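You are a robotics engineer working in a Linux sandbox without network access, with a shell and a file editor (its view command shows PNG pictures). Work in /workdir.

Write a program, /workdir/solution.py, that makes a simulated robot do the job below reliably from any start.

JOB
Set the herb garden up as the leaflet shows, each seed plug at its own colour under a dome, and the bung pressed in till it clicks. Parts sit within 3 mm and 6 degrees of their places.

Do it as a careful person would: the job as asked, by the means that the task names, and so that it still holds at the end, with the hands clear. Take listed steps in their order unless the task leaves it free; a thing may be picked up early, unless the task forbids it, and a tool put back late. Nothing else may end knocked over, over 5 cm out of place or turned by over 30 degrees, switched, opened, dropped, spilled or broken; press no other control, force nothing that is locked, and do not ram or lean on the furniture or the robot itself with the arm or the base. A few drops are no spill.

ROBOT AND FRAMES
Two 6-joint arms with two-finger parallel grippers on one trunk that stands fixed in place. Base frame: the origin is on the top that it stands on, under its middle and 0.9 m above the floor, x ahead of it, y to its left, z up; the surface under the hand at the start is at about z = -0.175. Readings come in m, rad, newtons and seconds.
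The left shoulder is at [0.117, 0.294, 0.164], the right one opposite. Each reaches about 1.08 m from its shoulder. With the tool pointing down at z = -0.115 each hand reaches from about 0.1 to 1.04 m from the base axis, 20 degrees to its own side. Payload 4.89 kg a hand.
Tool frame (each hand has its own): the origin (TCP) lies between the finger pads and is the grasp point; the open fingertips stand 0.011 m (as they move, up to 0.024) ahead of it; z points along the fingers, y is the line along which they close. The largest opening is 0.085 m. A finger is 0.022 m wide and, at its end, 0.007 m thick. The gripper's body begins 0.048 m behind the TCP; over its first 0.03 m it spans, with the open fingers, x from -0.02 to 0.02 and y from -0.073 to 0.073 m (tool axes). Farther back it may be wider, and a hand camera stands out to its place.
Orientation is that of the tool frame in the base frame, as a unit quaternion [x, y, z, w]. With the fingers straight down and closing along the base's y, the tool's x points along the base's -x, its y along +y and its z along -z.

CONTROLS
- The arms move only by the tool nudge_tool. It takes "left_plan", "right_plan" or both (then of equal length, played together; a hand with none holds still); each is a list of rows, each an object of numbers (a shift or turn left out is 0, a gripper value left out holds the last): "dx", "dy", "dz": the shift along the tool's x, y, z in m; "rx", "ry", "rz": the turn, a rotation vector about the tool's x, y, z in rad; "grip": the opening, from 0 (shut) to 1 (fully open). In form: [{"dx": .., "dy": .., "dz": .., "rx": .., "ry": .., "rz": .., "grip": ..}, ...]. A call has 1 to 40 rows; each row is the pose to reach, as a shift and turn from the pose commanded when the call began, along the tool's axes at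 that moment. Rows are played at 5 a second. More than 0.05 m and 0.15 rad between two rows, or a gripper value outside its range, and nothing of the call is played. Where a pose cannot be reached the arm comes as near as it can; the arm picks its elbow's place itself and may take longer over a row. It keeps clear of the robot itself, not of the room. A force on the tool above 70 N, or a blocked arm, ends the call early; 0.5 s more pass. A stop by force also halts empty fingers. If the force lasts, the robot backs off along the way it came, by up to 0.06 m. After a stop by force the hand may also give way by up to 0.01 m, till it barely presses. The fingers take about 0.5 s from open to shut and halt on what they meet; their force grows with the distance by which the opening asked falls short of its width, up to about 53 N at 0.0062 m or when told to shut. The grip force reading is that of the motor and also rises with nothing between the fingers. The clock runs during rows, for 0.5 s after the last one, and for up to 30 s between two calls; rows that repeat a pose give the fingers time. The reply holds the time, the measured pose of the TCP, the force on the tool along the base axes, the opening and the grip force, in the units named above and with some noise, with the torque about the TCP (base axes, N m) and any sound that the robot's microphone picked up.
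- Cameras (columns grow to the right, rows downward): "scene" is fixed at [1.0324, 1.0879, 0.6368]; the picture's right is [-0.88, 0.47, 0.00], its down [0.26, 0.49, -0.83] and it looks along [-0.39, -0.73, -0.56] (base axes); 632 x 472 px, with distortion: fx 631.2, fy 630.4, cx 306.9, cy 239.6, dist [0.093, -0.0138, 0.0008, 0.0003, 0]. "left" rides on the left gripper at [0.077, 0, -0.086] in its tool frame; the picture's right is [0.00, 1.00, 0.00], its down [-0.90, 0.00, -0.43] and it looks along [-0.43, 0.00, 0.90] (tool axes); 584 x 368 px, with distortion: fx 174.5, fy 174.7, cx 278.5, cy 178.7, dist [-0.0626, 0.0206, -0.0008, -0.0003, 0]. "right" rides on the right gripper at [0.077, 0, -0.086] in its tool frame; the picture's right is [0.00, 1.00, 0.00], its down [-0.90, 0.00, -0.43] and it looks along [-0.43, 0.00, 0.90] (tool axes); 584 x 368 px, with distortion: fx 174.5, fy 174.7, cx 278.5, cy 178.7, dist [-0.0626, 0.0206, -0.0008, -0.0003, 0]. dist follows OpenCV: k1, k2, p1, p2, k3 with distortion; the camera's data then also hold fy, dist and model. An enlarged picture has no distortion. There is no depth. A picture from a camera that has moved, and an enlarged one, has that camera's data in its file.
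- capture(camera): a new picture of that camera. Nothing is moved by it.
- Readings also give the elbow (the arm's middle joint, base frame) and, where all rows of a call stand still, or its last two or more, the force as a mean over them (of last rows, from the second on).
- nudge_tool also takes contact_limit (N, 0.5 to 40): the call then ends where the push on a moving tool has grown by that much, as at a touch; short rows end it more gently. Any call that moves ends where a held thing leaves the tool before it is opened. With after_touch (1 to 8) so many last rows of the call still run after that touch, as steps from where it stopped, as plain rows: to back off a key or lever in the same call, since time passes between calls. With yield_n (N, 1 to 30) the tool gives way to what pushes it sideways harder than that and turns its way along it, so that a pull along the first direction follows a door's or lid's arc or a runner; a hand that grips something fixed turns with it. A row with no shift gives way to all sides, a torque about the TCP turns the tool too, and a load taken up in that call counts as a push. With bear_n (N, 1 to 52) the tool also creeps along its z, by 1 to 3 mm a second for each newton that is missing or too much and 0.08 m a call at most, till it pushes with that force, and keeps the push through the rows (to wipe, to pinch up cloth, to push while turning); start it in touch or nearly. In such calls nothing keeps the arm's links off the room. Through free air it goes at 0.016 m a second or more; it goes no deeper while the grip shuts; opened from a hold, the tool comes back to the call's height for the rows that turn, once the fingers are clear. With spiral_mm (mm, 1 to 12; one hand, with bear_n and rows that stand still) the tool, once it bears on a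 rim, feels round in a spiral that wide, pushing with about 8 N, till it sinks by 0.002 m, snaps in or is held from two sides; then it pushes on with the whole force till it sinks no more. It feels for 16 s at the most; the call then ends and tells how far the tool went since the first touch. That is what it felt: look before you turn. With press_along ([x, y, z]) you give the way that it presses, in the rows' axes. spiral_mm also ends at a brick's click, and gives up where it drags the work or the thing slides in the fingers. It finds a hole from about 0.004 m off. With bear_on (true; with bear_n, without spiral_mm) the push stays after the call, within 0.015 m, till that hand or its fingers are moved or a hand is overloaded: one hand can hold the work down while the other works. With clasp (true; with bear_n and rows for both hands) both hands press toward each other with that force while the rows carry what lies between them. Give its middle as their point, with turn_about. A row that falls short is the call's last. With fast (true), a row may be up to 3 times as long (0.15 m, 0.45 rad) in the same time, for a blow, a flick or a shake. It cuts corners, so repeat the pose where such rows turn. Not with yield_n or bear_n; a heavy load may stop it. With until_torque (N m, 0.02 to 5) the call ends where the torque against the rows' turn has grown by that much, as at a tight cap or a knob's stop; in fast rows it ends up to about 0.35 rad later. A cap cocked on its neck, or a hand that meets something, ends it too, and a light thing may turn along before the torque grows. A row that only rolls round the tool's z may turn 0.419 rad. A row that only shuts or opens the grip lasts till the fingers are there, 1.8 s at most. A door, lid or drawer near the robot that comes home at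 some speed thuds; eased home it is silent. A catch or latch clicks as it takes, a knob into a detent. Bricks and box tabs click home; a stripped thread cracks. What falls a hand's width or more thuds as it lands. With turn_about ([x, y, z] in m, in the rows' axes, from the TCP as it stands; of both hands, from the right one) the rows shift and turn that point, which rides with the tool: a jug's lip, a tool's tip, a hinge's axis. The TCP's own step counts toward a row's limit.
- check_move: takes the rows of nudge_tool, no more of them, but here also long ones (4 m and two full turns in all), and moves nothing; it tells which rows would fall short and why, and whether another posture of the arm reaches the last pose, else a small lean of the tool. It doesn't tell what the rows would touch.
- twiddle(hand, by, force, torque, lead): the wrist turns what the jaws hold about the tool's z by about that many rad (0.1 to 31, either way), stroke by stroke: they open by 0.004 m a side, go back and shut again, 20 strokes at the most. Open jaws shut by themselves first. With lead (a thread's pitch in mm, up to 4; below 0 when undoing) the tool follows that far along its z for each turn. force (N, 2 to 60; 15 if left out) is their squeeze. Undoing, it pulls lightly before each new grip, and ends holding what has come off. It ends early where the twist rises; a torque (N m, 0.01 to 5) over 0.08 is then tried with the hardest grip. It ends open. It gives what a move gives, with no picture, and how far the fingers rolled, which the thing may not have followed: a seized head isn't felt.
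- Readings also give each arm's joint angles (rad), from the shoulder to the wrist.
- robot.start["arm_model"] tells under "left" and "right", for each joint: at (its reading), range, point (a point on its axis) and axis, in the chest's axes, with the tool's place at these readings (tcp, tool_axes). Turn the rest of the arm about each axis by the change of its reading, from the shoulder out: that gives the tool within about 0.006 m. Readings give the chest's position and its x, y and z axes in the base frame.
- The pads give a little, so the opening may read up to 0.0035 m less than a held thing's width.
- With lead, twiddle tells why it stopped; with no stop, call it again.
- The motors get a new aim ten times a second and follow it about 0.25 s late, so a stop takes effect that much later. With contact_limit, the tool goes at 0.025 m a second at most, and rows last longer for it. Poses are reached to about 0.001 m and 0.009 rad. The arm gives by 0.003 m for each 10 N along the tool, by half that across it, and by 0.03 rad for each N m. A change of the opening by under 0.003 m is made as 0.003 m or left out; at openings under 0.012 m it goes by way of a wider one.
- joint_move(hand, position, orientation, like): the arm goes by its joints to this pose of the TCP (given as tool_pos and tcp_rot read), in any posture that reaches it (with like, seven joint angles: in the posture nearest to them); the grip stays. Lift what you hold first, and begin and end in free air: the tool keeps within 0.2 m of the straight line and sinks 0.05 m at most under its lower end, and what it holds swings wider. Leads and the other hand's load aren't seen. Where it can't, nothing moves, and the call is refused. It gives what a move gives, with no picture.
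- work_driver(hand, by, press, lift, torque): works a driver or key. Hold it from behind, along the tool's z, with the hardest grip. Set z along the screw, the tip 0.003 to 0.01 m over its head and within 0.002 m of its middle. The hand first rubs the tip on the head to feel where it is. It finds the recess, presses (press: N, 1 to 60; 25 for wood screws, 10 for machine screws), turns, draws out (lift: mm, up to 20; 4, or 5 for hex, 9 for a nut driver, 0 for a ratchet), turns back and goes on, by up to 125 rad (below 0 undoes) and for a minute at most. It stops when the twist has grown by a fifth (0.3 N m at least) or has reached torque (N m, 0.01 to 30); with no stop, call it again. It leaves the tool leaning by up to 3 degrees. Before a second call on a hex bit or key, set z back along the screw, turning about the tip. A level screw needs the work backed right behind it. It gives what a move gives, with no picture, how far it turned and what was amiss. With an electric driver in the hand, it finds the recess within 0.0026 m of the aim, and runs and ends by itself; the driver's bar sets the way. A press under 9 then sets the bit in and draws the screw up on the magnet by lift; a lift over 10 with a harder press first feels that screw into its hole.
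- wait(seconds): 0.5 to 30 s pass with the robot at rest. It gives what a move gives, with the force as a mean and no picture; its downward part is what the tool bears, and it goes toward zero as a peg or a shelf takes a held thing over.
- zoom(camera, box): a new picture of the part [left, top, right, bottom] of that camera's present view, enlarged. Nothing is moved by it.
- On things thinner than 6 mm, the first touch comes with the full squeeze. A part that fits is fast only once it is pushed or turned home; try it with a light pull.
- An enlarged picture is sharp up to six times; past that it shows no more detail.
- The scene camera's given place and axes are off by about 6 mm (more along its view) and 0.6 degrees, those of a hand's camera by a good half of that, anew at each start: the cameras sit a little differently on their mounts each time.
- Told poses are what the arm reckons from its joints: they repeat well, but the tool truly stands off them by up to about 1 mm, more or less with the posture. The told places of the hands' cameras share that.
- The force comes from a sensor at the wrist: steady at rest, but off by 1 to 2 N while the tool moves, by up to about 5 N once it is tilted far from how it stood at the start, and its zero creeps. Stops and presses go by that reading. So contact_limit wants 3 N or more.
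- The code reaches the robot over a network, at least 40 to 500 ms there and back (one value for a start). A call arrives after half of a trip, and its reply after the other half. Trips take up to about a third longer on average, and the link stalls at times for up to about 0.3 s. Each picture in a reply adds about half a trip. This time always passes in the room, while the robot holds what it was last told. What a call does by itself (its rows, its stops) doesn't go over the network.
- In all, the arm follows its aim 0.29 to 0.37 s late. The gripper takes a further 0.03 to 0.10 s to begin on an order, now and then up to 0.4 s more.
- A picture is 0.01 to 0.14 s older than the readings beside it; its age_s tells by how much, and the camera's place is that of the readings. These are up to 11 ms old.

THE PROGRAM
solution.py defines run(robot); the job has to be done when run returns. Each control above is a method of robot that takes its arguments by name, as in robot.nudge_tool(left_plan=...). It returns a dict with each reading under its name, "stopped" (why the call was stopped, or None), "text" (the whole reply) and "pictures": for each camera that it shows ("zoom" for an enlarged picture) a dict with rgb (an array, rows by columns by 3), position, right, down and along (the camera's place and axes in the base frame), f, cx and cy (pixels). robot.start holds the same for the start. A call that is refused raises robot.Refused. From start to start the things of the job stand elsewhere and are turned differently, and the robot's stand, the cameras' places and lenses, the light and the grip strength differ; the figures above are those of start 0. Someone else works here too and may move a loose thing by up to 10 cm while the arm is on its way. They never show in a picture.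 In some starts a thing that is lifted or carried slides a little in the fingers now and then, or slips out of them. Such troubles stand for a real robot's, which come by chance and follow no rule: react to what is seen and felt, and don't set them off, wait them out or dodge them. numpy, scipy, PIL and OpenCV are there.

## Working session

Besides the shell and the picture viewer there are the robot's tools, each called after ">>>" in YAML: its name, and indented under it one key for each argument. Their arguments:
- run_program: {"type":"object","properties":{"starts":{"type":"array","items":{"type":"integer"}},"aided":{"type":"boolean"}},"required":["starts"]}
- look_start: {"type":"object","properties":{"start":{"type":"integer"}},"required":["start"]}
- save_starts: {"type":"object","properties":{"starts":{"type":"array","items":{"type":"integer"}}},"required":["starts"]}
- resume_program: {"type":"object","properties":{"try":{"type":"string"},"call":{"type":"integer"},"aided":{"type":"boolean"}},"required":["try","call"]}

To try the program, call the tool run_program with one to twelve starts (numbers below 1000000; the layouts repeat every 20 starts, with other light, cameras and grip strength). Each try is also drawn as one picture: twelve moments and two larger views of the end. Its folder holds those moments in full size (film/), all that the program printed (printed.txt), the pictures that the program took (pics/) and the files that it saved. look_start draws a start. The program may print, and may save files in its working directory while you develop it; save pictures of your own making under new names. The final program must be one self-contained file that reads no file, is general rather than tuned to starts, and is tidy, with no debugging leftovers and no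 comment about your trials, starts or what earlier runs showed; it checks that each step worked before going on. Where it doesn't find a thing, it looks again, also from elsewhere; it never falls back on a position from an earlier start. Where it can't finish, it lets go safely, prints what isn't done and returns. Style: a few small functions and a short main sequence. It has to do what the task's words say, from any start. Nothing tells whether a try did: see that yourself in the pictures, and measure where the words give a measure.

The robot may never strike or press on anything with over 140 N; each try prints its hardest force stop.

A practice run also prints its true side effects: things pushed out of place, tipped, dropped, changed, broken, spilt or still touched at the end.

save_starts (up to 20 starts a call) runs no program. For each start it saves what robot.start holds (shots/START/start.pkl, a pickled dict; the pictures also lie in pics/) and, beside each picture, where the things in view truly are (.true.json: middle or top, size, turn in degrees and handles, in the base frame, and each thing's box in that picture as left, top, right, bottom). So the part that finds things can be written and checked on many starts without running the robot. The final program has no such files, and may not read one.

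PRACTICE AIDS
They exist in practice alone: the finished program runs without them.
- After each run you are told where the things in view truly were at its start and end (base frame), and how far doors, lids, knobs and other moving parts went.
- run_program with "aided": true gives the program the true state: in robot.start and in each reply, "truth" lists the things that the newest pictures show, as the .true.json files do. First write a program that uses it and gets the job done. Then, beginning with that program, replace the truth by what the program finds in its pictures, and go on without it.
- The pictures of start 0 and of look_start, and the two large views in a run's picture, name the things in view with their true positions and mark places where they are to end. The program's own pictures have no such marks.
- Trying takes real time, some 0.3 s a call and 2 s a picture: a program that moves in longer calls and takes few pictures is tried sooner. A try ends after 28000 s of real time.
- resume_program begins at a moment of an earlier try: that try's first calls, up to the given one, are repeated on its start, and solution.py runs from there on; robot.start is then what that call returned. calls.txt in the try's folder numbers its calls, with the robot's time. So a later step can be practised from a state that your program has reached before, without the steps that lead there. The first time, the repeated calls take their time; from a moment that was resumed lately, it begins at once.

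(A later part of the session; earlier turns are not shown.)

```bash
cd /workdir && wc -l src/*.py && cat build.sh && cat src/a_kit.py src/b_sight.py
```

```text
  236 src/a_kit.py
  368 src/b_sight.py
  186 src/c_arm.py
  286 src/d_job.py
  481 src/e_main.py
 1557 total
#!/bin/bash
# build.sh [dev-file...] : sol.py = clean program, solution.py = sol.py + dev hooks
cd /workdir; cat src/[a-e]_*.py > sol.py; cat sol.py "$@" > solution.py
"""Sets up the herb garden: pump, deck, net cups, seed plugs, domes, bung, post and lamp.

Every part is found by fitting its outline to pictures of the hand cameras. It is measured
again in the fingers, eased into its place by touch and then checked by sight.
Lengths are in metres, except in the tables of shapes, which are in millimetres.
"""
from collections import Counter
from contextlib import suppress
from copy import copy
from dataclasses import dataclass
from itertools import permutations, product

import cv2
import numpy as np
from scipy.ndimage import maximum_filter
from scipy.spatial.transform import Rotation

MM = 0.001
PI = np.pi
UP = np.array([0., 0, 1])


class Stuck(Exception):
    """The job cannot go on."""


class Slipped(Exception):
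    """A part has left the fingers; the arguments are the poses from which it may have fallen."""


# ---------------------------------------------------------------- frames

def frame(place=(0, 0, 0), turn=(0, 0, 0)):
    """The 4x4 frame with this origin and this rotation vector."""
    result = np.eye(4)
    result[:3, :3] = cv2.Rodrigues(np.array(turn, float))[0]
    result[:3, 3] = place
    return result


def spin(yaw):
    return frame(turn=(0, 0, yaw))


def raised(pose, height):
    return frame((0, 0, height)) @ pose


def carry(pose, points):
    return np.asarray(points) @ pose[:3, :3].T + pose[:3, 3]


def turn_of(pose):
    return Rotation.from_matrix(pose[:3, :3]).as_rotvec()


def gap(pose, other):
    return np.linalg.norm(pose[:3, 3] - other[:3, 3])


def unit(vectors):
    return vectors / (np.linalg.norm(vectors, axis=-1, keepdims=True) + 1e-12)


def wrap(angle):
    return (angle + PI) % (2 * PI) - PI


inverse = np.linalg.inv


# ---------------------------------------------------------------- the kit

# hue, its tolerance (degrees), least and most saturation, least and most brightness
COLOURS = {
    'sage': (142, 38, .12, .5, .15, 1), 'cream': (0, 360, 0, .28, .45, 1),
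    'black': (0, 360, 0, .6, 0, .2), 'dark': (0, 360, 0, .8, 0, .55),
    'teal': (184, 16, .25, 1, .4, 1), 'orange': (33, 14, .48, 1, .62, 1),
    'green': (112, 20, .28, 1, .35, 1), 'yellow': (52, 12, .42, 1, .55, 1),
    'red': (2, 12, .58, 1, .45, 1), 'purple': (272, 24, .28, 1, .3, 1),
    'blue': (219, 11, .45, 1, .4, 1), 'pale': (0, 360, 0, .3, .3, 1),
    'any': (0, 360, 0, 1, 0, 1),
}
SEEDS = ('green', 'yellow', 'red', 'purple', 'blue')
KIT = ('pump', 'deck', *['cup'] * 5, *SEEDS, *['dome'] * 5, 'bung', 'post', 'lamp')


def block(colour, width, depth, z0, z1, x=0, y=0, corner=0, wall=0):
    """An upright prism: a rectangle grown by a radius that may change from z0 to z1."""
    return [x, y, width / 2 - corner, depth / 2 - corner, corner, corner, z0, z1, wall], colour


def cone(colour, r0, r1, z0, z1, x=0, y=0, wall=0):
    return [x, y, 0, 0, r0, r1, z0, z1, wall], colour


def outline(x, y, half_x, half_y, radius, z):
    """Points with tangents round a rounded rectangle."""
    rows = []
    for k, (out, half) in enumerate([(half_x, half_y), (half_y, half_x)] * 2):
        normal, along = np.exp(.5j * PI * k), np.exp(.5j * PI * (k + 1))
        count = int(np.clip(half / (5 * MM), 4, 14))
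        for s in np.linspace(-half, half, count + 2)[1:-1] if half else ():
            rows.append((normal * (out + radius) + along * s, along))
        count = 4 if half_x or radius < 6 * MM else 8
        for a in np.exp(.5j * PI * (np.arange(count) + .5) / count) if radius > 0 else ():
            rows.append((normal * (out + radius * a) + along * half, along * a))
    return np.array([[x + p.real, y + p.imag, z, t.real, t.imag, 0] for p, t in rows])


def line(start, end, pitch):
    start, end = np.array(start), np.array(end)
    length = np.linalg.norm(end - start)
    steps = np.linspace(0, 1, int(np.clip(length / pitch, 3, 16)) + 2)[1:-1, None]
    return np.hstack([start + steps * (end - start), 0 * steps + (end - start) / length])


class Shape:
    """A part as a list of prisms. Flat ones are marks and holes."""

    def __init__(self, *pieces, turns=0, lean=0):
        self.prisms = np.array([piece[0] for piece in pieces], float) * MM
        self.colours = [list(COLOURS).index(piece[1]) for piece in pieces]
        self.solids = self.prisms[self.prisms[:, 7] > self.prisms[:, 6]]
        self.turns = turns      # ways round in which it looks the same; 0 for a round part
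        self.stance = frame(turn=(lean, 0, 0))
        self.rims = np.vstack([self.tinted(rim, k) for k, p in enumerate(self.prisms) for rim in self.edges_of(*p)])
        self.rims = self.rims[np.unique(self.rims[:, :3].round(5), axis=0, return_index=True)[1]]
        self.crown = np.array([carry(spin(k), (.7 * self.prisms[-1, 5], 0, self.prisms[-1, 7])) for k in range(6)])
        self.radius = np.hypot(*self.rims[:, :2].T).max()
        self.pitch = np.clip(self.radius / 12, 2 * MM, 10 * MM)
        self.middle = (self.rims[:, :3].min(0) + self.rims[:, :3].max(0)) / 2
        self.span = np.linalg.norm(self.rims[:, :3] - self.middle, axis=1).max()

    @staticmethod
    def edges_of(x, y, half_x, half_y, r0, r1, z0, z1, _):
        yield outline(x, y, half_x, half_y, r0, z0)
        yield outline(x, y, half_x, half_y, r1, z1)
        for a, b in product((x - half_x, x + half_x), (y - half_y, y + half_y)) if z1 > z0 and not r0 else ():
            yield line((a, b, z0), (a, b, z1), 8 * MM)

    def tinted(self, edge, prism):
        return np.c_[edge, np.full(len(edge), self.colours[prism])]

    def edges(self, eye):
        """Rows of point, tangent and colour: the rims, and the flanks of round pieces as the eye sees them."""
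        rows = [self.rims]
        for k, (x, y, half_x, _, r0, r1, z0, z1, _) in enumerate(self.prisms):
            if half_x or z1 - z0 < 5 * MM:
                continue
            sight = complex(eye[0] - x, eye[1] - y)
            cosine = (r0 + (r1 - r0) * (eye[2] - z0) / (z1 - z0)) / max(abs(sight), 1e-6)
            for side in (-1, 1) if abs(cosine) < 1 else ():
                u = sight / abs(sight) * np.exp(1j * side * np.arccos(cosine))
                rows.append(self.tinted(line((x + r0 * u.real, y + r0 * u.imag, z0),
                                             (x + r1 * u.real, y + r1 * u.imag, z1), 3 * MM), k))
        return np.vstack(rows)

    def distance(self, points):
        """From each point to the solid; below zero inside it."""
        x, y, half_x, half_y, r0, r1, z0, z1, wall = self.solids.T
        px, py, pz = (points[..., k, None] for k in range(3))
        dx, dy = abs(px - x) - half_x, abs(py - y) - half_y
        side = np.hypot(np.maximum(dx, 0), np.maximum(dy, 0)) + np.minimum(np.maximum(dx, dy), 0)
        side -= r0 + (r1 - r0) * np.clip((pz - z0) / (z1 - z0), 0, 1)
        side = np.where(wall > 0, abs(side + wall / 2) - wall / 2, side)
        end = np.maximum(z0 - pz, pz - z1)
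        return (np.hypot(np.maximum(side, 0), np.maximum(end, 0)) + np.minimum(np.maximum(side, end), 0)).min(-1)


HOLES = [(-92, 24), (0, 24), (92, 24), (-46, -26), (46, -26)]
MARKS = [(x, 54 * np.sign(y)) for x, y in HOLES]
BUNG_HOLE, CRADLE, SOCKET = (100, -38), (-60, 0), (0, 83)

SHAPES = {
    'tank': Shape(block('sage', 252, 132, 0, 70, wall=2), block('sage', 241.6, 121.6, 67, 67),
                  block('sage', 234, 114, 62, 62), block('sage', 34, 34, 0, 70, *SOCKET, wall=7.15),
                  block('sage', 19.3, 19.3, 70, 70, *SOCKET), block('cream', 42, 42, 13, 22, *CRADLE, wall=2),
                  block('cream', 33.4, 33.4, 20.6, 20.6, *CRADLE), turns=1),
    'deck': Shape(block('cream', 240, 120, 0, 6), block('cream', 11, 33, 6, 25.5, 0, -29),
                  cone('cream', 7.7, 7.7, 6, 6, *BUNG_HOLE), *[cone('cream', 16.5, 16.5, 6, 6, *h) for h in HOLES],
                  *[block('cream', 30, 7, 6, 6, *m) for m in MARKS], turns=1),
    'lamp': Shape(block('sage', 30, 30, 0, 20.5), block('sage', 30, 30, 20.5, 26), block('sage', 21.5, 69, 9, 25, 0, -49.5),
                  block('sage', 16.4, 16.4, 0, 0), block('cream', 150, 40, 0, 0, 0, -72),
                  block('sage', 170, 55, 0, 9, 0, -72, corner=20.5), turns=1),
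    'post': Shape(block('any', 16, 16, 0, 142.7), block('pale', 11.8, 11.8, 145.5, 145.5), turns=4),
    'leaflet': Shape(block('pale', 420, 300, -1, 0, 0, 156), turns=1, lean=1.035),
    'pump': Shape(cone('dark', 14.7, 16, 0, 2), cone('dark', 16, 16, 2, 32), cone('dark', 16, 13, 32, 36),
                  *[cone('dark', 16.1, 16.1, z, z) for z in (12.3, 16.4, 20.5)], cone('teal', 4, 4, 36, 43)),
    'cup': Shape(cone('dark', 12.5, 15, 0, 31), cone('dark', 22.4, 22.4, 31.5, 32.5), cone('dark', 18.7, 18.7, 32.5, 38.5),
                 cone('dark', 18.7, 16.9, 38.5, 41.3), cone('black', 14.6, 14.6, 41.3, 41.3)),
    'dome': Shape(cone('pale', 22.3, 22.3, 0, 19), cone('pale', 22.3, 15.9, 19, 32.3), cone('pale', 11.8, 11.8, 32.3, 32.3)),
    'bung': Shape(cone('orange', 7.4, 7.4, 0, 6), cone('orange', 11, 11, 6, 19.5), cone('orange', 11, 9.1, 19.5, 22.3)),
    **{seed: Shape(cone('dark', 9.7, 12.3, 0, 36), cone(seed, 8.5, 8.5, 36, 53.1), cone(seed, 8.5, 7.6, 53.1, 54.4))
       for seed in SEEDS},
}


@dataclass(eq=False)
class Thing:
    kind: str
    pose: np.ndarray
    score: float = 0

    @property
    def shape(self):
        return SHAPES[self.kind]

    @property
    def middle(self):
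        return carry(self.pose, self.shape.middle)

    @property
    def tilt(self):
        return np.arccos(np.clip(self.pose[2, 2], -1, 1))

    def points(self):
        return carry(self.pose, self.shape.rims[:, :3])

    def distance(self, points):
        return self.shape.distance(carry(inverse(self.pose), points))

    def hides(self, points, sight, spread):
        """Which of the rising lines of sight from these points pass through the thing or close by it."""
        heights = self.points()[:, 2]
        enter, leave = (np.clip((z - points[:, 2:]) / np.maximum(sight[:, 2:], .05), MM, .3)
                        for z in (heights.min(), heights.max()))
        steps = enter + (leave - enter) * np.linspace(0, 1, 24) ** 2
        return (self.distance(points[:, None] + sight[:, None] * steps[..., None]) < spread * steps - .15 * MM).any(1)

    def overlaps(self, other):
        """Whether this thing's axis runs into the other."""
        axis = carry(self.pose, np.linspace(.1, .9, 7)[:, None] * UP * self.shape.rims[:, 2].max())
        return other.distance(axis).min() < 2 * MM



# ---------------------------------------------------------------- sight

# likely errors: shift along x, y, z, turn about x, y, z, size, and squeeze along y
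STANDING = np.array([20 * MM, 20 * MM, 3 * MM, 0, 0, .2, 0, 0])
LOOSE = np.array([20 * MM, 20 * MM, 3 * MM, 0, 0, .2, .02, 0])
FALLEN = np.array([20 * MM, 20 * MM, 20 * MM, .3, .3, .3, 0, 0])
SEATED = np.array([4 * MM, 4 * MM, 0, 0, 0, .02, 0, 0])
PLACED = np.array([2 * MM, 2 * MM, 2 * MM, .03, .03, .03, .01, 0])
IN_HAND = np.array([1.5 * MM, .5 * MM, 3 * MM, .01, .06, .01, .03, .1])
MOUNTING = np.array([4 * MM, 4 * MM, 8 * MM, .008, .008, .008])


def finger_reach(opening):
    """How far the fingertips stand ahead of the TCP."""
    return np.interp(opening / MM, (0, 13, 26, 43, 60, 85), (24.1, 24.6, 23.9, 22.4, 19.3, 11.1)) * MM


def grain(image, floor):
    """Per pixel, the doubled direction of the edge's normal as a complex number; its size is near 1 on a clear edge."""
    x, y = cv2.Sobel(image, -1, 1, 0, scale=1 / 8), cv2.Sobel(image, -1, 0, 1, scale=1 / 8)
    xx, yy, xy = (cv2.GaussianBlur(cv2.transform(a * b, np.ones((1, 3))), (0, 0), .9) for a, b in ((x, x), (y, y), (x, y)))
    return (xx - yy + 2j * xy) / (xx + yy + floor)


class View:
    """A picture of a hand camera. The correction to its told frame is shared by all its pictures."""

    def __init__(self, picture, tool, opening, correction):
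        self.told = np.eye(4)
        self.told[:3] = np.transpose([picture[key] for key in ('right', 'down', 'along', 'position')])
        self.correction = correction
        self.focus = np.array([picture['f'], picture.get('fy', picture['f'])])
        self.centre = np.array([picture['cx'], picture['cy']])
        self.bend = picture.get('dist', np.zeros(5))
        rgb = np.asarray(picture['rgb'], np.float32) / 255
        self.size = np.array(rgb.shape[1::-1])
        self.image = cv2.GaussianBlur(np.sqrt(rgb) * 255, (0, 0), .8)
        self.hsv = cv2.cvtColor(cv2.GaussianBlur(rgb, (0, 0), .8), cv2.COLOR_RGB2HSV)
        self.clear = self.past_fingers(inverse(tool) @ self.told, opening)
        hue, saturation, value = self.hsv.transpose(2, 0, 1)
        self.masks = np.dstack([(abs((hue - h + 180) % 360 - 180) <= spread) & (s0 <= saturation) & (saturation <= s1)
                                & (v0 <= value) & (value <= v1 + .01) for h, spread, s0, s1, v0, v1 in COLOURS.values()])
        self.near = cv2.dilate(self.masks.astype(np.uint8), np.ones((5, 5), np.uint8))
        self.grain = grain(self.image, 4)

    def past_fingers(self, mount, opening):
        """The pixels whose line of sight passes the gripper."""
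        u, v = np.meshgrid(*map(np.arange, self.size))
        rays = np.dstack([(np.dstack([u, v]) - self.centre) / self.focus, np.ones(u.shape)]) @ mount[:3, :3].T
        length = (mount[0, 3] - 15 * MM) / np.maximum(-rays[..., 0], 1e-6)
        y, z = 1.4 * length * rays[..., 1], mount[2, 3] + length * rays[..., 2]
        return (z > finger_reach(opening) + 3 * MM) | ((abs(y) < opening / 2) & (z > -48 * MM))

    def plain(self):
        """The same picture with colours left out of account, which glare and shade would spoil."""
        view = copy(self)
        view.near = np.ones_like(self.near)
        return view

    def without(self, things):
        """The same picture with the edges of these things struck out."""
        struck = np.zeros(self.clear.shape, np.uint8)
        for thing in things:
            points, tangents, _ = self.facing(thing, [other for other in things if other is not thing])
            ends = self.project(points[:, None] + tangents[:, None] * np.array([[-1], [1]]) * thing.shape.pitch)
            cv2.polylines(struck, np.int32(np.clip(ends, -1e4, 1e4).round()), False, 1, 4)
        view = copy(self)
        view.near = self.near * (1 - struck)[..., None]
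        return view

    @property
    def pose(self):
        return self.told @ frame(self.correction[:3], self.correction[3:])

    def project(self, points):
        local = carry(inverse(self.pose), points)
        flat = local[..., :2] / np.maximum(local[..., 2:], MM)
        if self.bend[0]:
            k1, k2, p1, p2, _ = self.bend
            square = (flat ** 2).sum(-1, keepdims=True)
< truncated lines 328-350 >
...- points)
        free = ~np.any([other.hides(points, sight, .03 * (other is not thing)) for other in (thing, *others)], axis=0)
        return points[free], rows[free, 3:6] @ thing.pose[:3, :3].T, rows[free, 6].astype(int)

    def normals(self, points, tangents):
        along = self.project(points + 1e-4 * tangents) - self.project(points)
        return np.exp(1j * np.arctan2(along[:, 0], -along[:, 1]))

    def edges(self, thing, others=()):
        """The same, with the normals in the picture in place of the tangents."""
        points, tangents, colours = self.facing(thing, others)
        return points, self.normals(points, tangents), colours

    def telling(self, thing, others=()):
        """Points, tangents, colours and weights of edges; the outline counts most, and all directions count alike."""
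        points, tangents, colours = self.facing(thing, others)
        sight = unit(points - self.pose[:3, 3])
        across = np.cross(sight, tangents)
        aside = unit(across)
        depths = np.linspace(-1, 1, 21)[:, None, None] * thing.shape.span * sight
        outer = np.any([thing.distance(points + side * aside + depths).min(0) > 0 for side in (-MM, MM)], axis=0)
        weights = np.where(outer, 1, .4) * (across ** 2).sum(1)
        weights /= (abs(aside @ aside.T) > .85) @ weights + 8
        return points, tangents, colours, weights

    def evidence(self, pixels, normals, colours):
        """How clearly each pixel shows an edge of that direction and colour, and whether it is in view."""
        index, seen = self.read(pixels)
        return (self.grain[index] / normals ** 2).real * self.near[(*index, colours)] * seen, seen

    def match(self, thing, width, others):
        """Shifts the thing's edges as a whole onto the picture's, then pairs each point with an edge near it."""
        points, normals, colours = self.edges(thing, others)
        pixels = self.project(points)
        width = np.clip(width / self.pixel(thing.pose[:3, 3]), 1.5, 60)
        if width > 3 and len(points):
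            spokes = pixels - pixels.mean(0)
            spokes /= np.linalg.norm(spokes, axis=1).max() + 1
            moves = np.array(list(product(*[np.linspace(-1, 1, 2 * min(int(width / 1.5), n) + 1) for n in (12, 12, 3)])))
            trials = pixels + width * (moves[:, None, :2] + .6 * moves[:, None, 2:] * spokes)
            scores = self.evidence(trials[:, ::2], normals[::2], colours[::2])[0].sum(1)
            pixels, width = trials[np.argmax(scores * (1 - .1 * (moves ** 2).sum(1)))], max(3, width / 3)
        seen = self.read(pixels)[1]
        points, pixels, normals = points[seen], pixels[seen], normals[seen]
        steps = np.arange(-np.ceil(width) - 1, np.ceil(width) + 1.1, .5)
        probes = (pixels @ (1, 1j))[:, None] + normals[:, None] * (steps[:, None] + (-1.5j, 0, 1.5j)).ravel()
        if not len(points):
            return points, pixels, pixels, np.zeros(0)
        profile = cv2.remap(self.image, np.float32(probes.real), np.float32(probes.imag), cv2.INTER_LINEAR,
                            borderMode=cv2.BORDER_REPLICATE).reshape(len(points), -1, 3, 3).mean(2)
        slope, steps = np.linalg.norm(profile[:, 2:] - profile[:, :-2], axis=2), steps[1:-1]
        best = np.clip(np.argmax(slope * np.exp(-.7 * (steps / width) ** 2), axis=1), 1, len(steps) - 2)
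        before, peak, after = (slope[np.arange(len(points)), best + k] for k in (-1, 0, 1))
        offset = steps[best] + .5 * np.clip(.5 * (before - after) / np.minimum(before - 2 * peak + after, -1e-6), -1, 1)
        normals = np.c_[normals.real, normals.imag]
        weights = peak ** 2 / (peak ** 2 + 25) * (peak >= np.maximum(before, after))
        return carry(inverse(thing.pose), points), pixels + offset[:, None] * normals, normals, weights


def judge(thing, views, others=(), doubt=.15):
    """How well the pictures show the thing, from 0 to 1. The doubt counts against one that is mostly out of view."""
    total = np.zeros(2)
    for view in views:
        points, normals, colours = view.edges(thing, others)
        count = max(len(points), .3 * len(thing.shape.rims))
        total += np.sum(view.evidence(view.project(points), normals, colours), axis=1) / count
    return total[0] / (total[1] + doubt * len(views))


def all_round(thing, views, others):
    """Like judge, but less easily taken in by clutter."""
    total = np.zeros(2)
    for view in views:
        points, tangents, colours, weights = view.telling(thing, others)
        evidence, seen = view.evidence(view.project(points), view.normals(points, tangents), colours)
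        total += np.array([evidence, seen * (.3 + .7 * view.sample(view.near[..., -1], points)[0])]) @ weights
    return total[0] / (total[1] + .3 * len(views))


def crowned(shape, views, places):
    """For a round part that stands at these places, the share of the pictures that show the colour of its top."""
    if shape.turns:
        return 1
    shown, seen = np.swapaxes([view.sample(view.near[..., shape.colours[-1]], places[..., None, :] + shape.crown)
                               for view in views], 0, 1)
    return np.minimum(2 * (shown * seen).mean(-1), 1).sum(0) / np.maximum(seen.any(-1).sum(0), 1)


def tip_shown(thing, view, others):
    """For a part with a coloured tip, how far the picture has that colour at the tip and nowhere else."""
    shape, scale = thing.shape, view.pixel(thing.middle)
    tip = thing.points()[shape.rims[:, 6] == shape.colours[-1]]
    pixels = np.argwhere(view.masks[..., shape.colours[-1]] & view.clear)[:, ::-1]
    pixels = pixels[np.linalg.norm(pixels - view.project(thing.middle), axis=1) * scale < 1.4 * shape.span]
    if len(pixels) * scale ** 2 < (3 * MM) ** 2:
        return np.sum(view.facing(thing, others)[2] == shape.colours[-1]) < .3 * len(tip)
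    reach = np.linalg.norm(tip - tip.mean(0), axis=1).max() + 2 * MM
    return np.mean(np.linalg.norm(pixels - view.project(tip.mean(0)), axis=1) * scale < reach)


def fit(thing, views, widths, freedom, others=(), pivot=None, camera=None):
    """Moves the thing onto its edges, which are sought within ever smaller widths (mm).

    Freedom holds its likely errors about the pivot. A camera's correction, if given, is fitted along with it.
    """
    first = thing.pose
    pivot = frame(first[:3, 3]) if pivot is None else pivot
    scale = np.r_[freedom, [] if camera is None else MOUNTING]
    scale[5] *= thing.shape.turns > 0 or abs(first[2, 2]) < .9
    state = np.r_[np.zeros(8), [] if camera is None else camera / MOUNTING]

    def apply(change):
        size = np.diag(1 + change[6] * np.array([1, 1, 1, 0]) - (0, change[7], 0, 0))
        thing.pose = pivot @ frame(change[:3], change[3:6]) @ size @ inverse(pivot) @ first
        if camera is not None:
            camera[:] = change[8:]

    def misfit(state):
        apply(state * scale)
        return np.concatenate([((view.project(carry(thing.pose, points)) - pixels) * normals).sum(1)
                               for view, (points, pixels, normals, _) in zip(views, pairs)])

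    for width in widths:
        pairs = [view.match(thing, width * MM, others) for view in views]
        strength = np.concatenate([pair[3] for pair in pairs])
        slack = np.concatenate([np.full(len(pair[3]), max(.6, .15 * width * MM / view.pixel(first[:3, 3])))
                                for view, pair in zip(views, pairs)])
        slopes = np.transpose([misfit(state + step) - misfit(state) for step in 1e-3 * np.eye(len(state))]) / 1e-3
        for _ in range(5):
            error = misfit(state)
            weighted = slopes.T * strength / (slack ** 2 + error ** 2) / 4
            state = state - np.linalg.solve(weighted @ slopes + np.eye(len(state)), weighted @ error + state)
        apply(state * scale)
    thing.score = judge(thing, views, others)
    state[6:8] = 0
    apply(state * scale)
    return thing


def ground(centre, reach, step, height):
    """A square grid of points at one height."""
    x, y = np.meshgrid(*[np.arange(c - reach, c + reach + step / 2, step) for c in centre[:2]])
    return np.dstack([x, y, np.full(x.shape, height)])


def around(centre, reach):
    """The corners of a level square."""
    return ground(centre, reach, 2 * reach, centre[2]).reshape(-1, 3)


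def table_height(views, guess):
    """The height at which the pictures agree best."""
    def agreement(height):
        grid = ground(np.mean([view.pose[:3, 3] for view in views], axis=0), .55, 5 * MM, height)
        total = count = 0
        for view in views:
            colour, seen = view.sample(cv2.GaussianBlur(view.image, (0, 0), 1), grid)
            detail = colour - cv2.GaussianBlur(colour, (0, 0), 2)
            total = total + detail / (np.linalg.norm(detail, axis=2, keepdims=True) + 2) * seen[..., None]
            count = count + (np.linalg.norm(detail, axis=2) / (np.linalg.norm(detail, axis=2) + 2) * seen) ** 2
        return ((total ** 2).sum() - count.sum()) / count.sum()
    return max(guess + np.arange(-.2, .2, 5 * MM), key=agreement)


def patchiness(views, spot):
    """How much the colour varies round a spot on the table; it is low where there is no rim and no part."""
    samples = [view.sample(view.image, ground(spot, .03, .005, spot[2])) for view in views]
    return min((np.linalg.norm(colour.std((0, 1))) for colour, seen in samples if seen.all()), default=np.inf)


def edge_map(views, grid, colour):
    """The grain of the level plane through the grid, beside one colour, as a mean over the pictures."""
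    total, count = 0, .3 * np.sqrt(len(views))
    for view in views:
        pixels = np.float32(view.project(grid))
        seen = view.read(pixels)[1]
        if seen.any():
            stretch = np.median(np.linalg.norm(np.gradient(pixels, axis=0), axis=2)[seen])
            image = cv2.GaussianBlur(view.image, (0, 0), stretch / 2)
            near = cv2.blur(np.float32(view.near[..., colour]), (int(2 * stretch) | 1,) * 2)
            total = total + grain(cv2.remap(image, pixels, None, cv2.INTER_LINEAR, borderMode=cv2.BORDER_REPLICATE), 12) \
                * (cv2.remap(near, pixels, None, cv2.INTER_NEAREST) > .1) * seen
            count = count + seen
    return np.complex64(total / count * np.ones(grid.shape[:2]))


def correlate(field, offsets, tangents, weights=1):
    """For each cell of an edge map, the support for edges at these offsets from it."""
    cells, along = np.rint(offsets[:, :2]).astype(int), tangents[:, :2] @ (1, 1j)
    half = abs(cells).max(initial=0)
    kernel = np.zeros((2 * half + 1,) * 2, np.complex64)
    np.add.at(kernel, (cells[:, 1] + half, cells[:, 0] + half), -weights * np.exp(2j * np.angle(along)))
    return sum(cv2.filter2D(part(field).copy(), -1, part(kernel).copy(), borderType=cv2.BORDER_CONSTANT)
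               for part in (np.real, np.imag))


def find(kind, views, level, count, centre=(.45, 0), reach=.8):
    """Candidates for things of one kind that stand on the level, the likeliest first."""
    shape = SHAPES[kind]
    step = np.clip(shape.radius / 24, 2 * MM, 9 * MM)
    model = Thing(kind, shape.stance)
    points, tangents = model.points(), shape.rims[:, 3:6] @ shape.stance[:3, :3].T
    heights = np.round(points[:, 2] / (2 * step)) * 2 * step
    usable = (abs(tangents[:, 2]) < .1) & (model.distance(points + 2 * MM * UP) > .5 * MM)
    yaws = np.arange(0, 2 * PI / shape.turns, 1.3 * step / shape.radius) if shape.turns else [0]
    grid = ground(centre, reach, step, level)
    scores = np.zeros((len(yaws), *grid.shape[:2]), np.float32)
    for height, colour in set(zip(heights[usable], shape.rims[usable, 6])):
        group = usable & (heights == height) & (shape.rims[:, 6] == colour)
        field = edge_map(views, grid + (0, 0, points[group, 2].mean()), int(colour))
        for score, yaw in zip(scores, yaws):
            score += correlate(field, carry(spin(yaw), points[group]) / step, carry(spin(yaw), tangents[group]))
    scores /= usable.sum()
    likely = scores.max(0) > .1
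    scores[:, likely] *= crowned(shape, views, grid[likely])
    peaks = np.argwhere((scores == maximum_filter(scores, (len(yaws) // 8 + 1, 7, 7), mode='wrap')) & (scores > .1))
    found = [Thing(kind, frame(grid[row, column], (0, 0, yaws[turn])) @ shape.stance)
             for turn, row, column in peaks[np.argsort(-scores[tuple(peaks.T)])[:count]]]
    for thing in found:
        fit(thing, views, max(shape.radius / MM, 20) / np.array([6, 12, 24, 48, 80]), STANDING)
        thing.score *= crowned(shape, views, thing.pose[:3, 3])
    return sorted(found, key=lambda thing: -thing.score)


def tumbles(kind, step):
    """The ways in which a part may lie after a fall."""
    shape = SHAPES[kind]
    angle = 3 * max(step, 1.7 * MM) / shape.span
    tilts = {'post': (PI / 2, 1.3, 1, 0), 'deck': (0,), 'lamp': (0, PI)}
    for tilt in tilts.get(kind, np.linspace(0, PI, int(PI / angle) + 1)):
        count = int(2 * PI / angle * (1 if shape.turns else np.sin(tilt))) + 1
        for yaw in np.arange(count) * 2 * PI / count:
            yield spin(yaw) @ frame(turn=(0, tilt, 0)) @ frame(-shape.middle)


def find_fallen(kind, view, centre, reach, count):
    """Rough candidates for a part that lies in any way on the level of the centre."""
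    shape, eye = SHAPES[kind], view.pose[:3, 3]
    step = 3 * MM if shape.turns else np.clip(reach / 70, 1.2 * MM, 2.2 * MM)
    middle = centre + min(shape.radius, .015) * UP
    grid = ground(middle, reach + shape.span, step, middle[2])
    fields = {colour: edge_map([view], grid, colour) for colour in set(shape.colours)}

    def flat(points):
        return eye + (points - eye) * (middle[2] - eye[2]) / (points[..., 2:] - eye[2])

    def laid(turn, point):
        """The part turned so, resting on the level, with its middle on the line of sight to the point."""
        height = centre[2] - Thing(kind, turn).points()[:, 2].min()
        return Thing(kind, frame(eye + (point - eye) * (height - eye[2]) / (point[2] - eye[2])) @ turn)

    turns, scores = list(tumbles(kind, step)), []
    for turn in turns:
        points, tangents, colours, weights = view.telling(laid(turn, middle))
        offsets, tangents = (flat(points) - middle) / step, flat(points + 1e-4 * tangents) - flat(points)
        scores.append(sum(correlate(field, *(rows[colours == colour] for rows in (offsets, tangents, weights)))
                          for colour, field in fields.items()) / (weights.sum() + .4))
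    scores = np.array(scores) * (np.linalg.norm(grid - middle, axis=2) < reach * 1.2)
    axes, found = np.array(turns)[:, :3, 0 if shape.turns == 1 else 2], []
    while len(found) < count and scores.max() > .1:
        turn, row, column = np.unravel_index(scores.argmax(), scores.shape)
        found.append(laid(turns[turn], grid[row, column]))
        alike = axes @ axes[turn] > (.8 if reach < .1 else -2)
        scores[alike, max(row - 5, 0):row + 6, max(column - 5, 0):column + 6] = 0
    return found
```

```bash
cd /workdir && cat src/c_arm.py
```

```text
# ---------------------------------------------------------------- arms

DOWN = np.diag([-1., 1, -1, 1])
WIDEST = .0852
GIVE = np.array([.15, .15, .3]) * MM     # of a hand that points down, for each newton


def pointing(place, yaw, lean=0):
    """A tool frame that points down, leant about the line along which the fingers close."""
    return frame(place, (0, 0, yaw)) @ frame(turn=(0, lean, 0)) @ DOWN


def heading(pose):
    return np.arctan2(-pose[0, 1], pose[1, 1])


def lean_of(pose):
    return np.arctan2(pose[2, 0], -pose[2, 2])


def between(start, end, step, angle=.13):
    """Poses along the straight way from start (left out) to end."""
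    change = inverse(start) @ end
    turn = turn_of(change)
    count = int(max(np.linalg.norm(change[:3, 3]) / step, np.linalg.norm(turn) / angle)) + 1
    return [start @ frame(change[:3, 3] * k / count, turn * k / count) for k in range(1, count + 1)]


def row(change):
    return dict(zip(('dx', 'dy', 'dz', 'rx', 'ry', 'rz'), np.r_[change[:3, 3], turn_of(change)].tolist()))


def gripper_balls(opening):
    """Balls (x, y, z, radius) that cover the gripper and its camera, in the tool frame."""
    half, tip = opening / MM / 2, finger_reach(opening) / MM
    finger = [(half, tip), (half + 7, tip), (half + 13, tip - 7), (half + 13, tip - 18), (half + 13, tip - 29),
              (half + 13, tip - 40), (half + 22, tip - 43), (half + 31, tip - 47)]
    balls = [(x, side * y, z, 0) for x in (-11, 0, 11) for side in (-1, 1) for y, z in finger]
    balls += [(0, side * y, z, 20) for side in (-1, 1) for y, z in ((half + 14, tip - 62), (50, -70), (50, -92))]
    balls += [(0, 0, -70, 22), (0, 0, -115, 42), (-40, 0, -110, 28), (55, 0, -108, 30), (82, 0, -104, 32)]
    return np.array(balls) * MM


class Arm:
    """One arm. Both share the dictionary of newest readings."""

    def __init__(self, robot, name, readings):
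        self.robot, self.name, self.readings = robot, name, readings
        self.side = 1 if name == 'left' else -1
        self.base = np.add(robot.start['chest position'], robot.start['arm_model'][name]['point'][0])
        self.correction = np.zeros(6)
        self.lens = View(robot.start['pictures'][name], self.pose, self.opening, np.zeros(6))
        self.mount = inverse(self.pose) @ self.lens.told
        self.rests = []                 # poses out of the other arm's way, each with its balls
        self.held = self.hold = None    # the thing in the fingers and its frame in the tool's
        self.grasp = self.origin = None
        self.clicked = False

    @property
    def pose(self):
        result = frame(self.readings[self.name + '_tool_pos'])
        result[:3, :3] = Rotation.from_quat(self.readings[self.name + '_tcp_rot']).as_matrix()
        return result

    @property
    def opening(self):
        return self.readings[self.name + '_opening']

    @property
    def force(self):
        return np.array(self.readings[self.name + '_wrist_force'])

    def balls(self, tool, opening):
        """Balls that cover the arm with the tool at this pose, and the wrist's roll; None out of reach."""
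        wrist = tool[:3, 3] - .242 * tool[:3, 2]
        span = wrist - self.base
        if np.hypot(*span[:2]) < .25:
            return None
        swing = np.arctan2(span[1], span[0]) + self.side * np.arcsin(.1333 / np.hypot(*span[:2]))
        out = np.array([np.cos(swing), np.sin(swing), 0])
        inward = self.side * np.cross(out, UP)
        link = self.side * np.cross(inward, tool[:3, 2])
        link /= np.linalg.norm(link)
        knuckle = wrist - .1 * link
        reach = complex((knuckle - self.base) @ out, knuckle[2] - self.base[2])
        roll = np.arctan2(link @ tool[:3, 1], -link @ tool[:3, 0])
        if not .2 < abs(reach) < .8 or abs(roll) > 2.9:
            return None
        rise = np.angle(reach) + np.arccos((abs(reach) ** 2 + .425 ** 2 - .392 ** 2) / (2 * .425 * abs(reach)))
        elbow = self.base + .425 * (np.cos(rise) * out + np.sin(rise) * UP)
        limbs = [(wrist, tool[:3, 3] - .15 * tool[:3, 2], .05), (knuckle + .015 * inward, wrist, .058),
                 (knuckle - .15 * inward, knuckle, .058), (elbow, knuckle - .127 * inward, .058),
                 (self.base + .138 * inward, elbow + .138 * inward, .072), (self.base, self.base + .14 * inward, .075)]
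        hand = gripper_balls(opening)
        return np.vstack([np.c_[carry(tool, hand[:, :3]), hand[:, 3]]]
                         + [np.c_[np.linspace(a, b, 6), np.full(6, r)] for a, b, r in limbs]), roll

    def sweep(self, start, end):
        """Poses along an arc round the arm's base, with the wrist rolling within its range."""
        def polar(pose):
            place = complex(*(pose[:2, 3] - self.base[:2]))
            swing = np.angle(place) + self.side * np.arcsin(min(.1333 / abs(place), 1))
            return np.r_[np.angle(place), abs(place), pose[2, 3], swing + wrap(heading(pose) - swing),
                         turn_of(spin(-heading(pose)) @ pose @ DOWN)]
        a, b = polar(start), polar(end)
        change = abs(b - a)
        count = int(max((change[0] * max(a[1], b[1]) + change[1] + change[2]) / .04, change[3:].sum() / .135)) + 1
        return [frame((self.base[0] + r * np.cos(az), self.base[1] + r * np.sin(az), z), (0, 0, yaw))
                @ frame(turn=tilt) @ DOWN for az, r, z, yaw, *tilt in np.linspace(a, b, count + 1)[1:]]

    def nudge(self, rows, **options):
        before = self.pose
        reply = self.robot.nudge_tool(**{self.name + '_plan': rows}, **options)
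        self.readings.update(reply)
        self.clicked |= any(sound in reply.get('heard', '') for sound in ('snap', 'click'))
        if self.held and not self.grasp.is_made(self.opening):
            kind, self.held = self.held.kind, None
            raise Slipped(Thing(kind, self.pose @ self.hold), Thing(kind, before @ self.hold))
        return reply

    def follow(self, poses, opening=None, **options):
        """Plays the poses and tells whether it got through them."""
        size = 38 if options else 20
        for first in range(0, len(poses), size):
            part = between(self.pose, poses[first], .045, .145) + poses[first + 1:first + size]
            rows = [row(inverse(self.pose) @ pose) for pose in part]
            if opening is not None:
                rows[0]['grip'] = float(np.clip(opening / WIDEST, 0, 1))
            if self.nudge(rows, **options)['stopped'] or gap(self.pose, part[-1]) > 15 * MM:
                return False
        return True

    def move(self, goal, opening=None):
        return self.follow(between(self.pose, goal, .03) + [goal] * 2, opening)

    def settle(self, goal):
        """Moves to the goal and takes out what is left of the error."""
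        for _ in range(3):
            if not self.move(goal) or (gap(self.pose, goal) < .3 * MM
                                       and np.linalg.norm(turn_of(inverse(goal) @ self.pose)) < .004):
                break

    def feel(self, goal, force, step=2 * MM):
        """Goes slowly to the goal and tells whether it met something on the way."""
        return not self.follow(between(self.pose, goal, step), contact_limit=force)

    def grip(self, opening):
        self.nudge([{'grip': float(np.clip(opening / WIDEST, 0, 1))}] * 2)

    def wiggle(self):
        """Feels round for the mouth of the hole on whose rim the held part stands."""
        self.nudge([{}] * 2, bear_n=10, spiral_mm=3, press_along=(-self.pose[2, :3]).tolist())

    def press(self):
        """Presses down ever harder until there is a click, and keeps the tool from wandering under the load."""
        spot, zero = self.pose[:3, 3], self.force

        def push(newtons):
            shift = GIVE * (self.force - zero - newtons * UP) + (spot - self.pose[:3, 3]) * (1, 1, 0)
            self.nudge([row(frame(shift @ self.pose[:3, :3]))] * 2)

        for newtons in range(7, 57, 7):
            if not self.clicked:
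                push(newtons)
        push(0)
        push(0)

    def look(self, points=None):
        """A picture of the hand's camera, enlarged round the points if any are given."""
        if points is None:
            picture = self.robot.capture(camera=self.name)['pictures'][self.name]
        else:
            self.lens.told = self.pose @ self.mount
            size, pixels = self.lens.size, np.clip(self.lens.project(points), 0, self.lens.size)
            half = size * np.clip(((np.ptp(pixels, axis=0) + 12) / size).max(), 1 / 6, 1) / 2
            middle = np.clip((pixels.min(0) + pixels.max(0)) / 2, half, size - half)
            box = np.rint(np.r_[middle - half, middle + half]).astype(int).tolist()
            picture = self.robot.zoom(camera=self.name, box=box)['pictures']['zoom']
        return View(picture, self.pose, self.opening, self.correction)

    def viewpoint(self, target, distance, yaw, lean=0):
        """The tool pose from which the camera sees the target clear of the fingers."""
        tool = pointing((0, 0, 0), yaw, lean)
        return frame(target - carry(tool @ self.mount, distance * np.array([0, -.34, .94]))) @ tool
```

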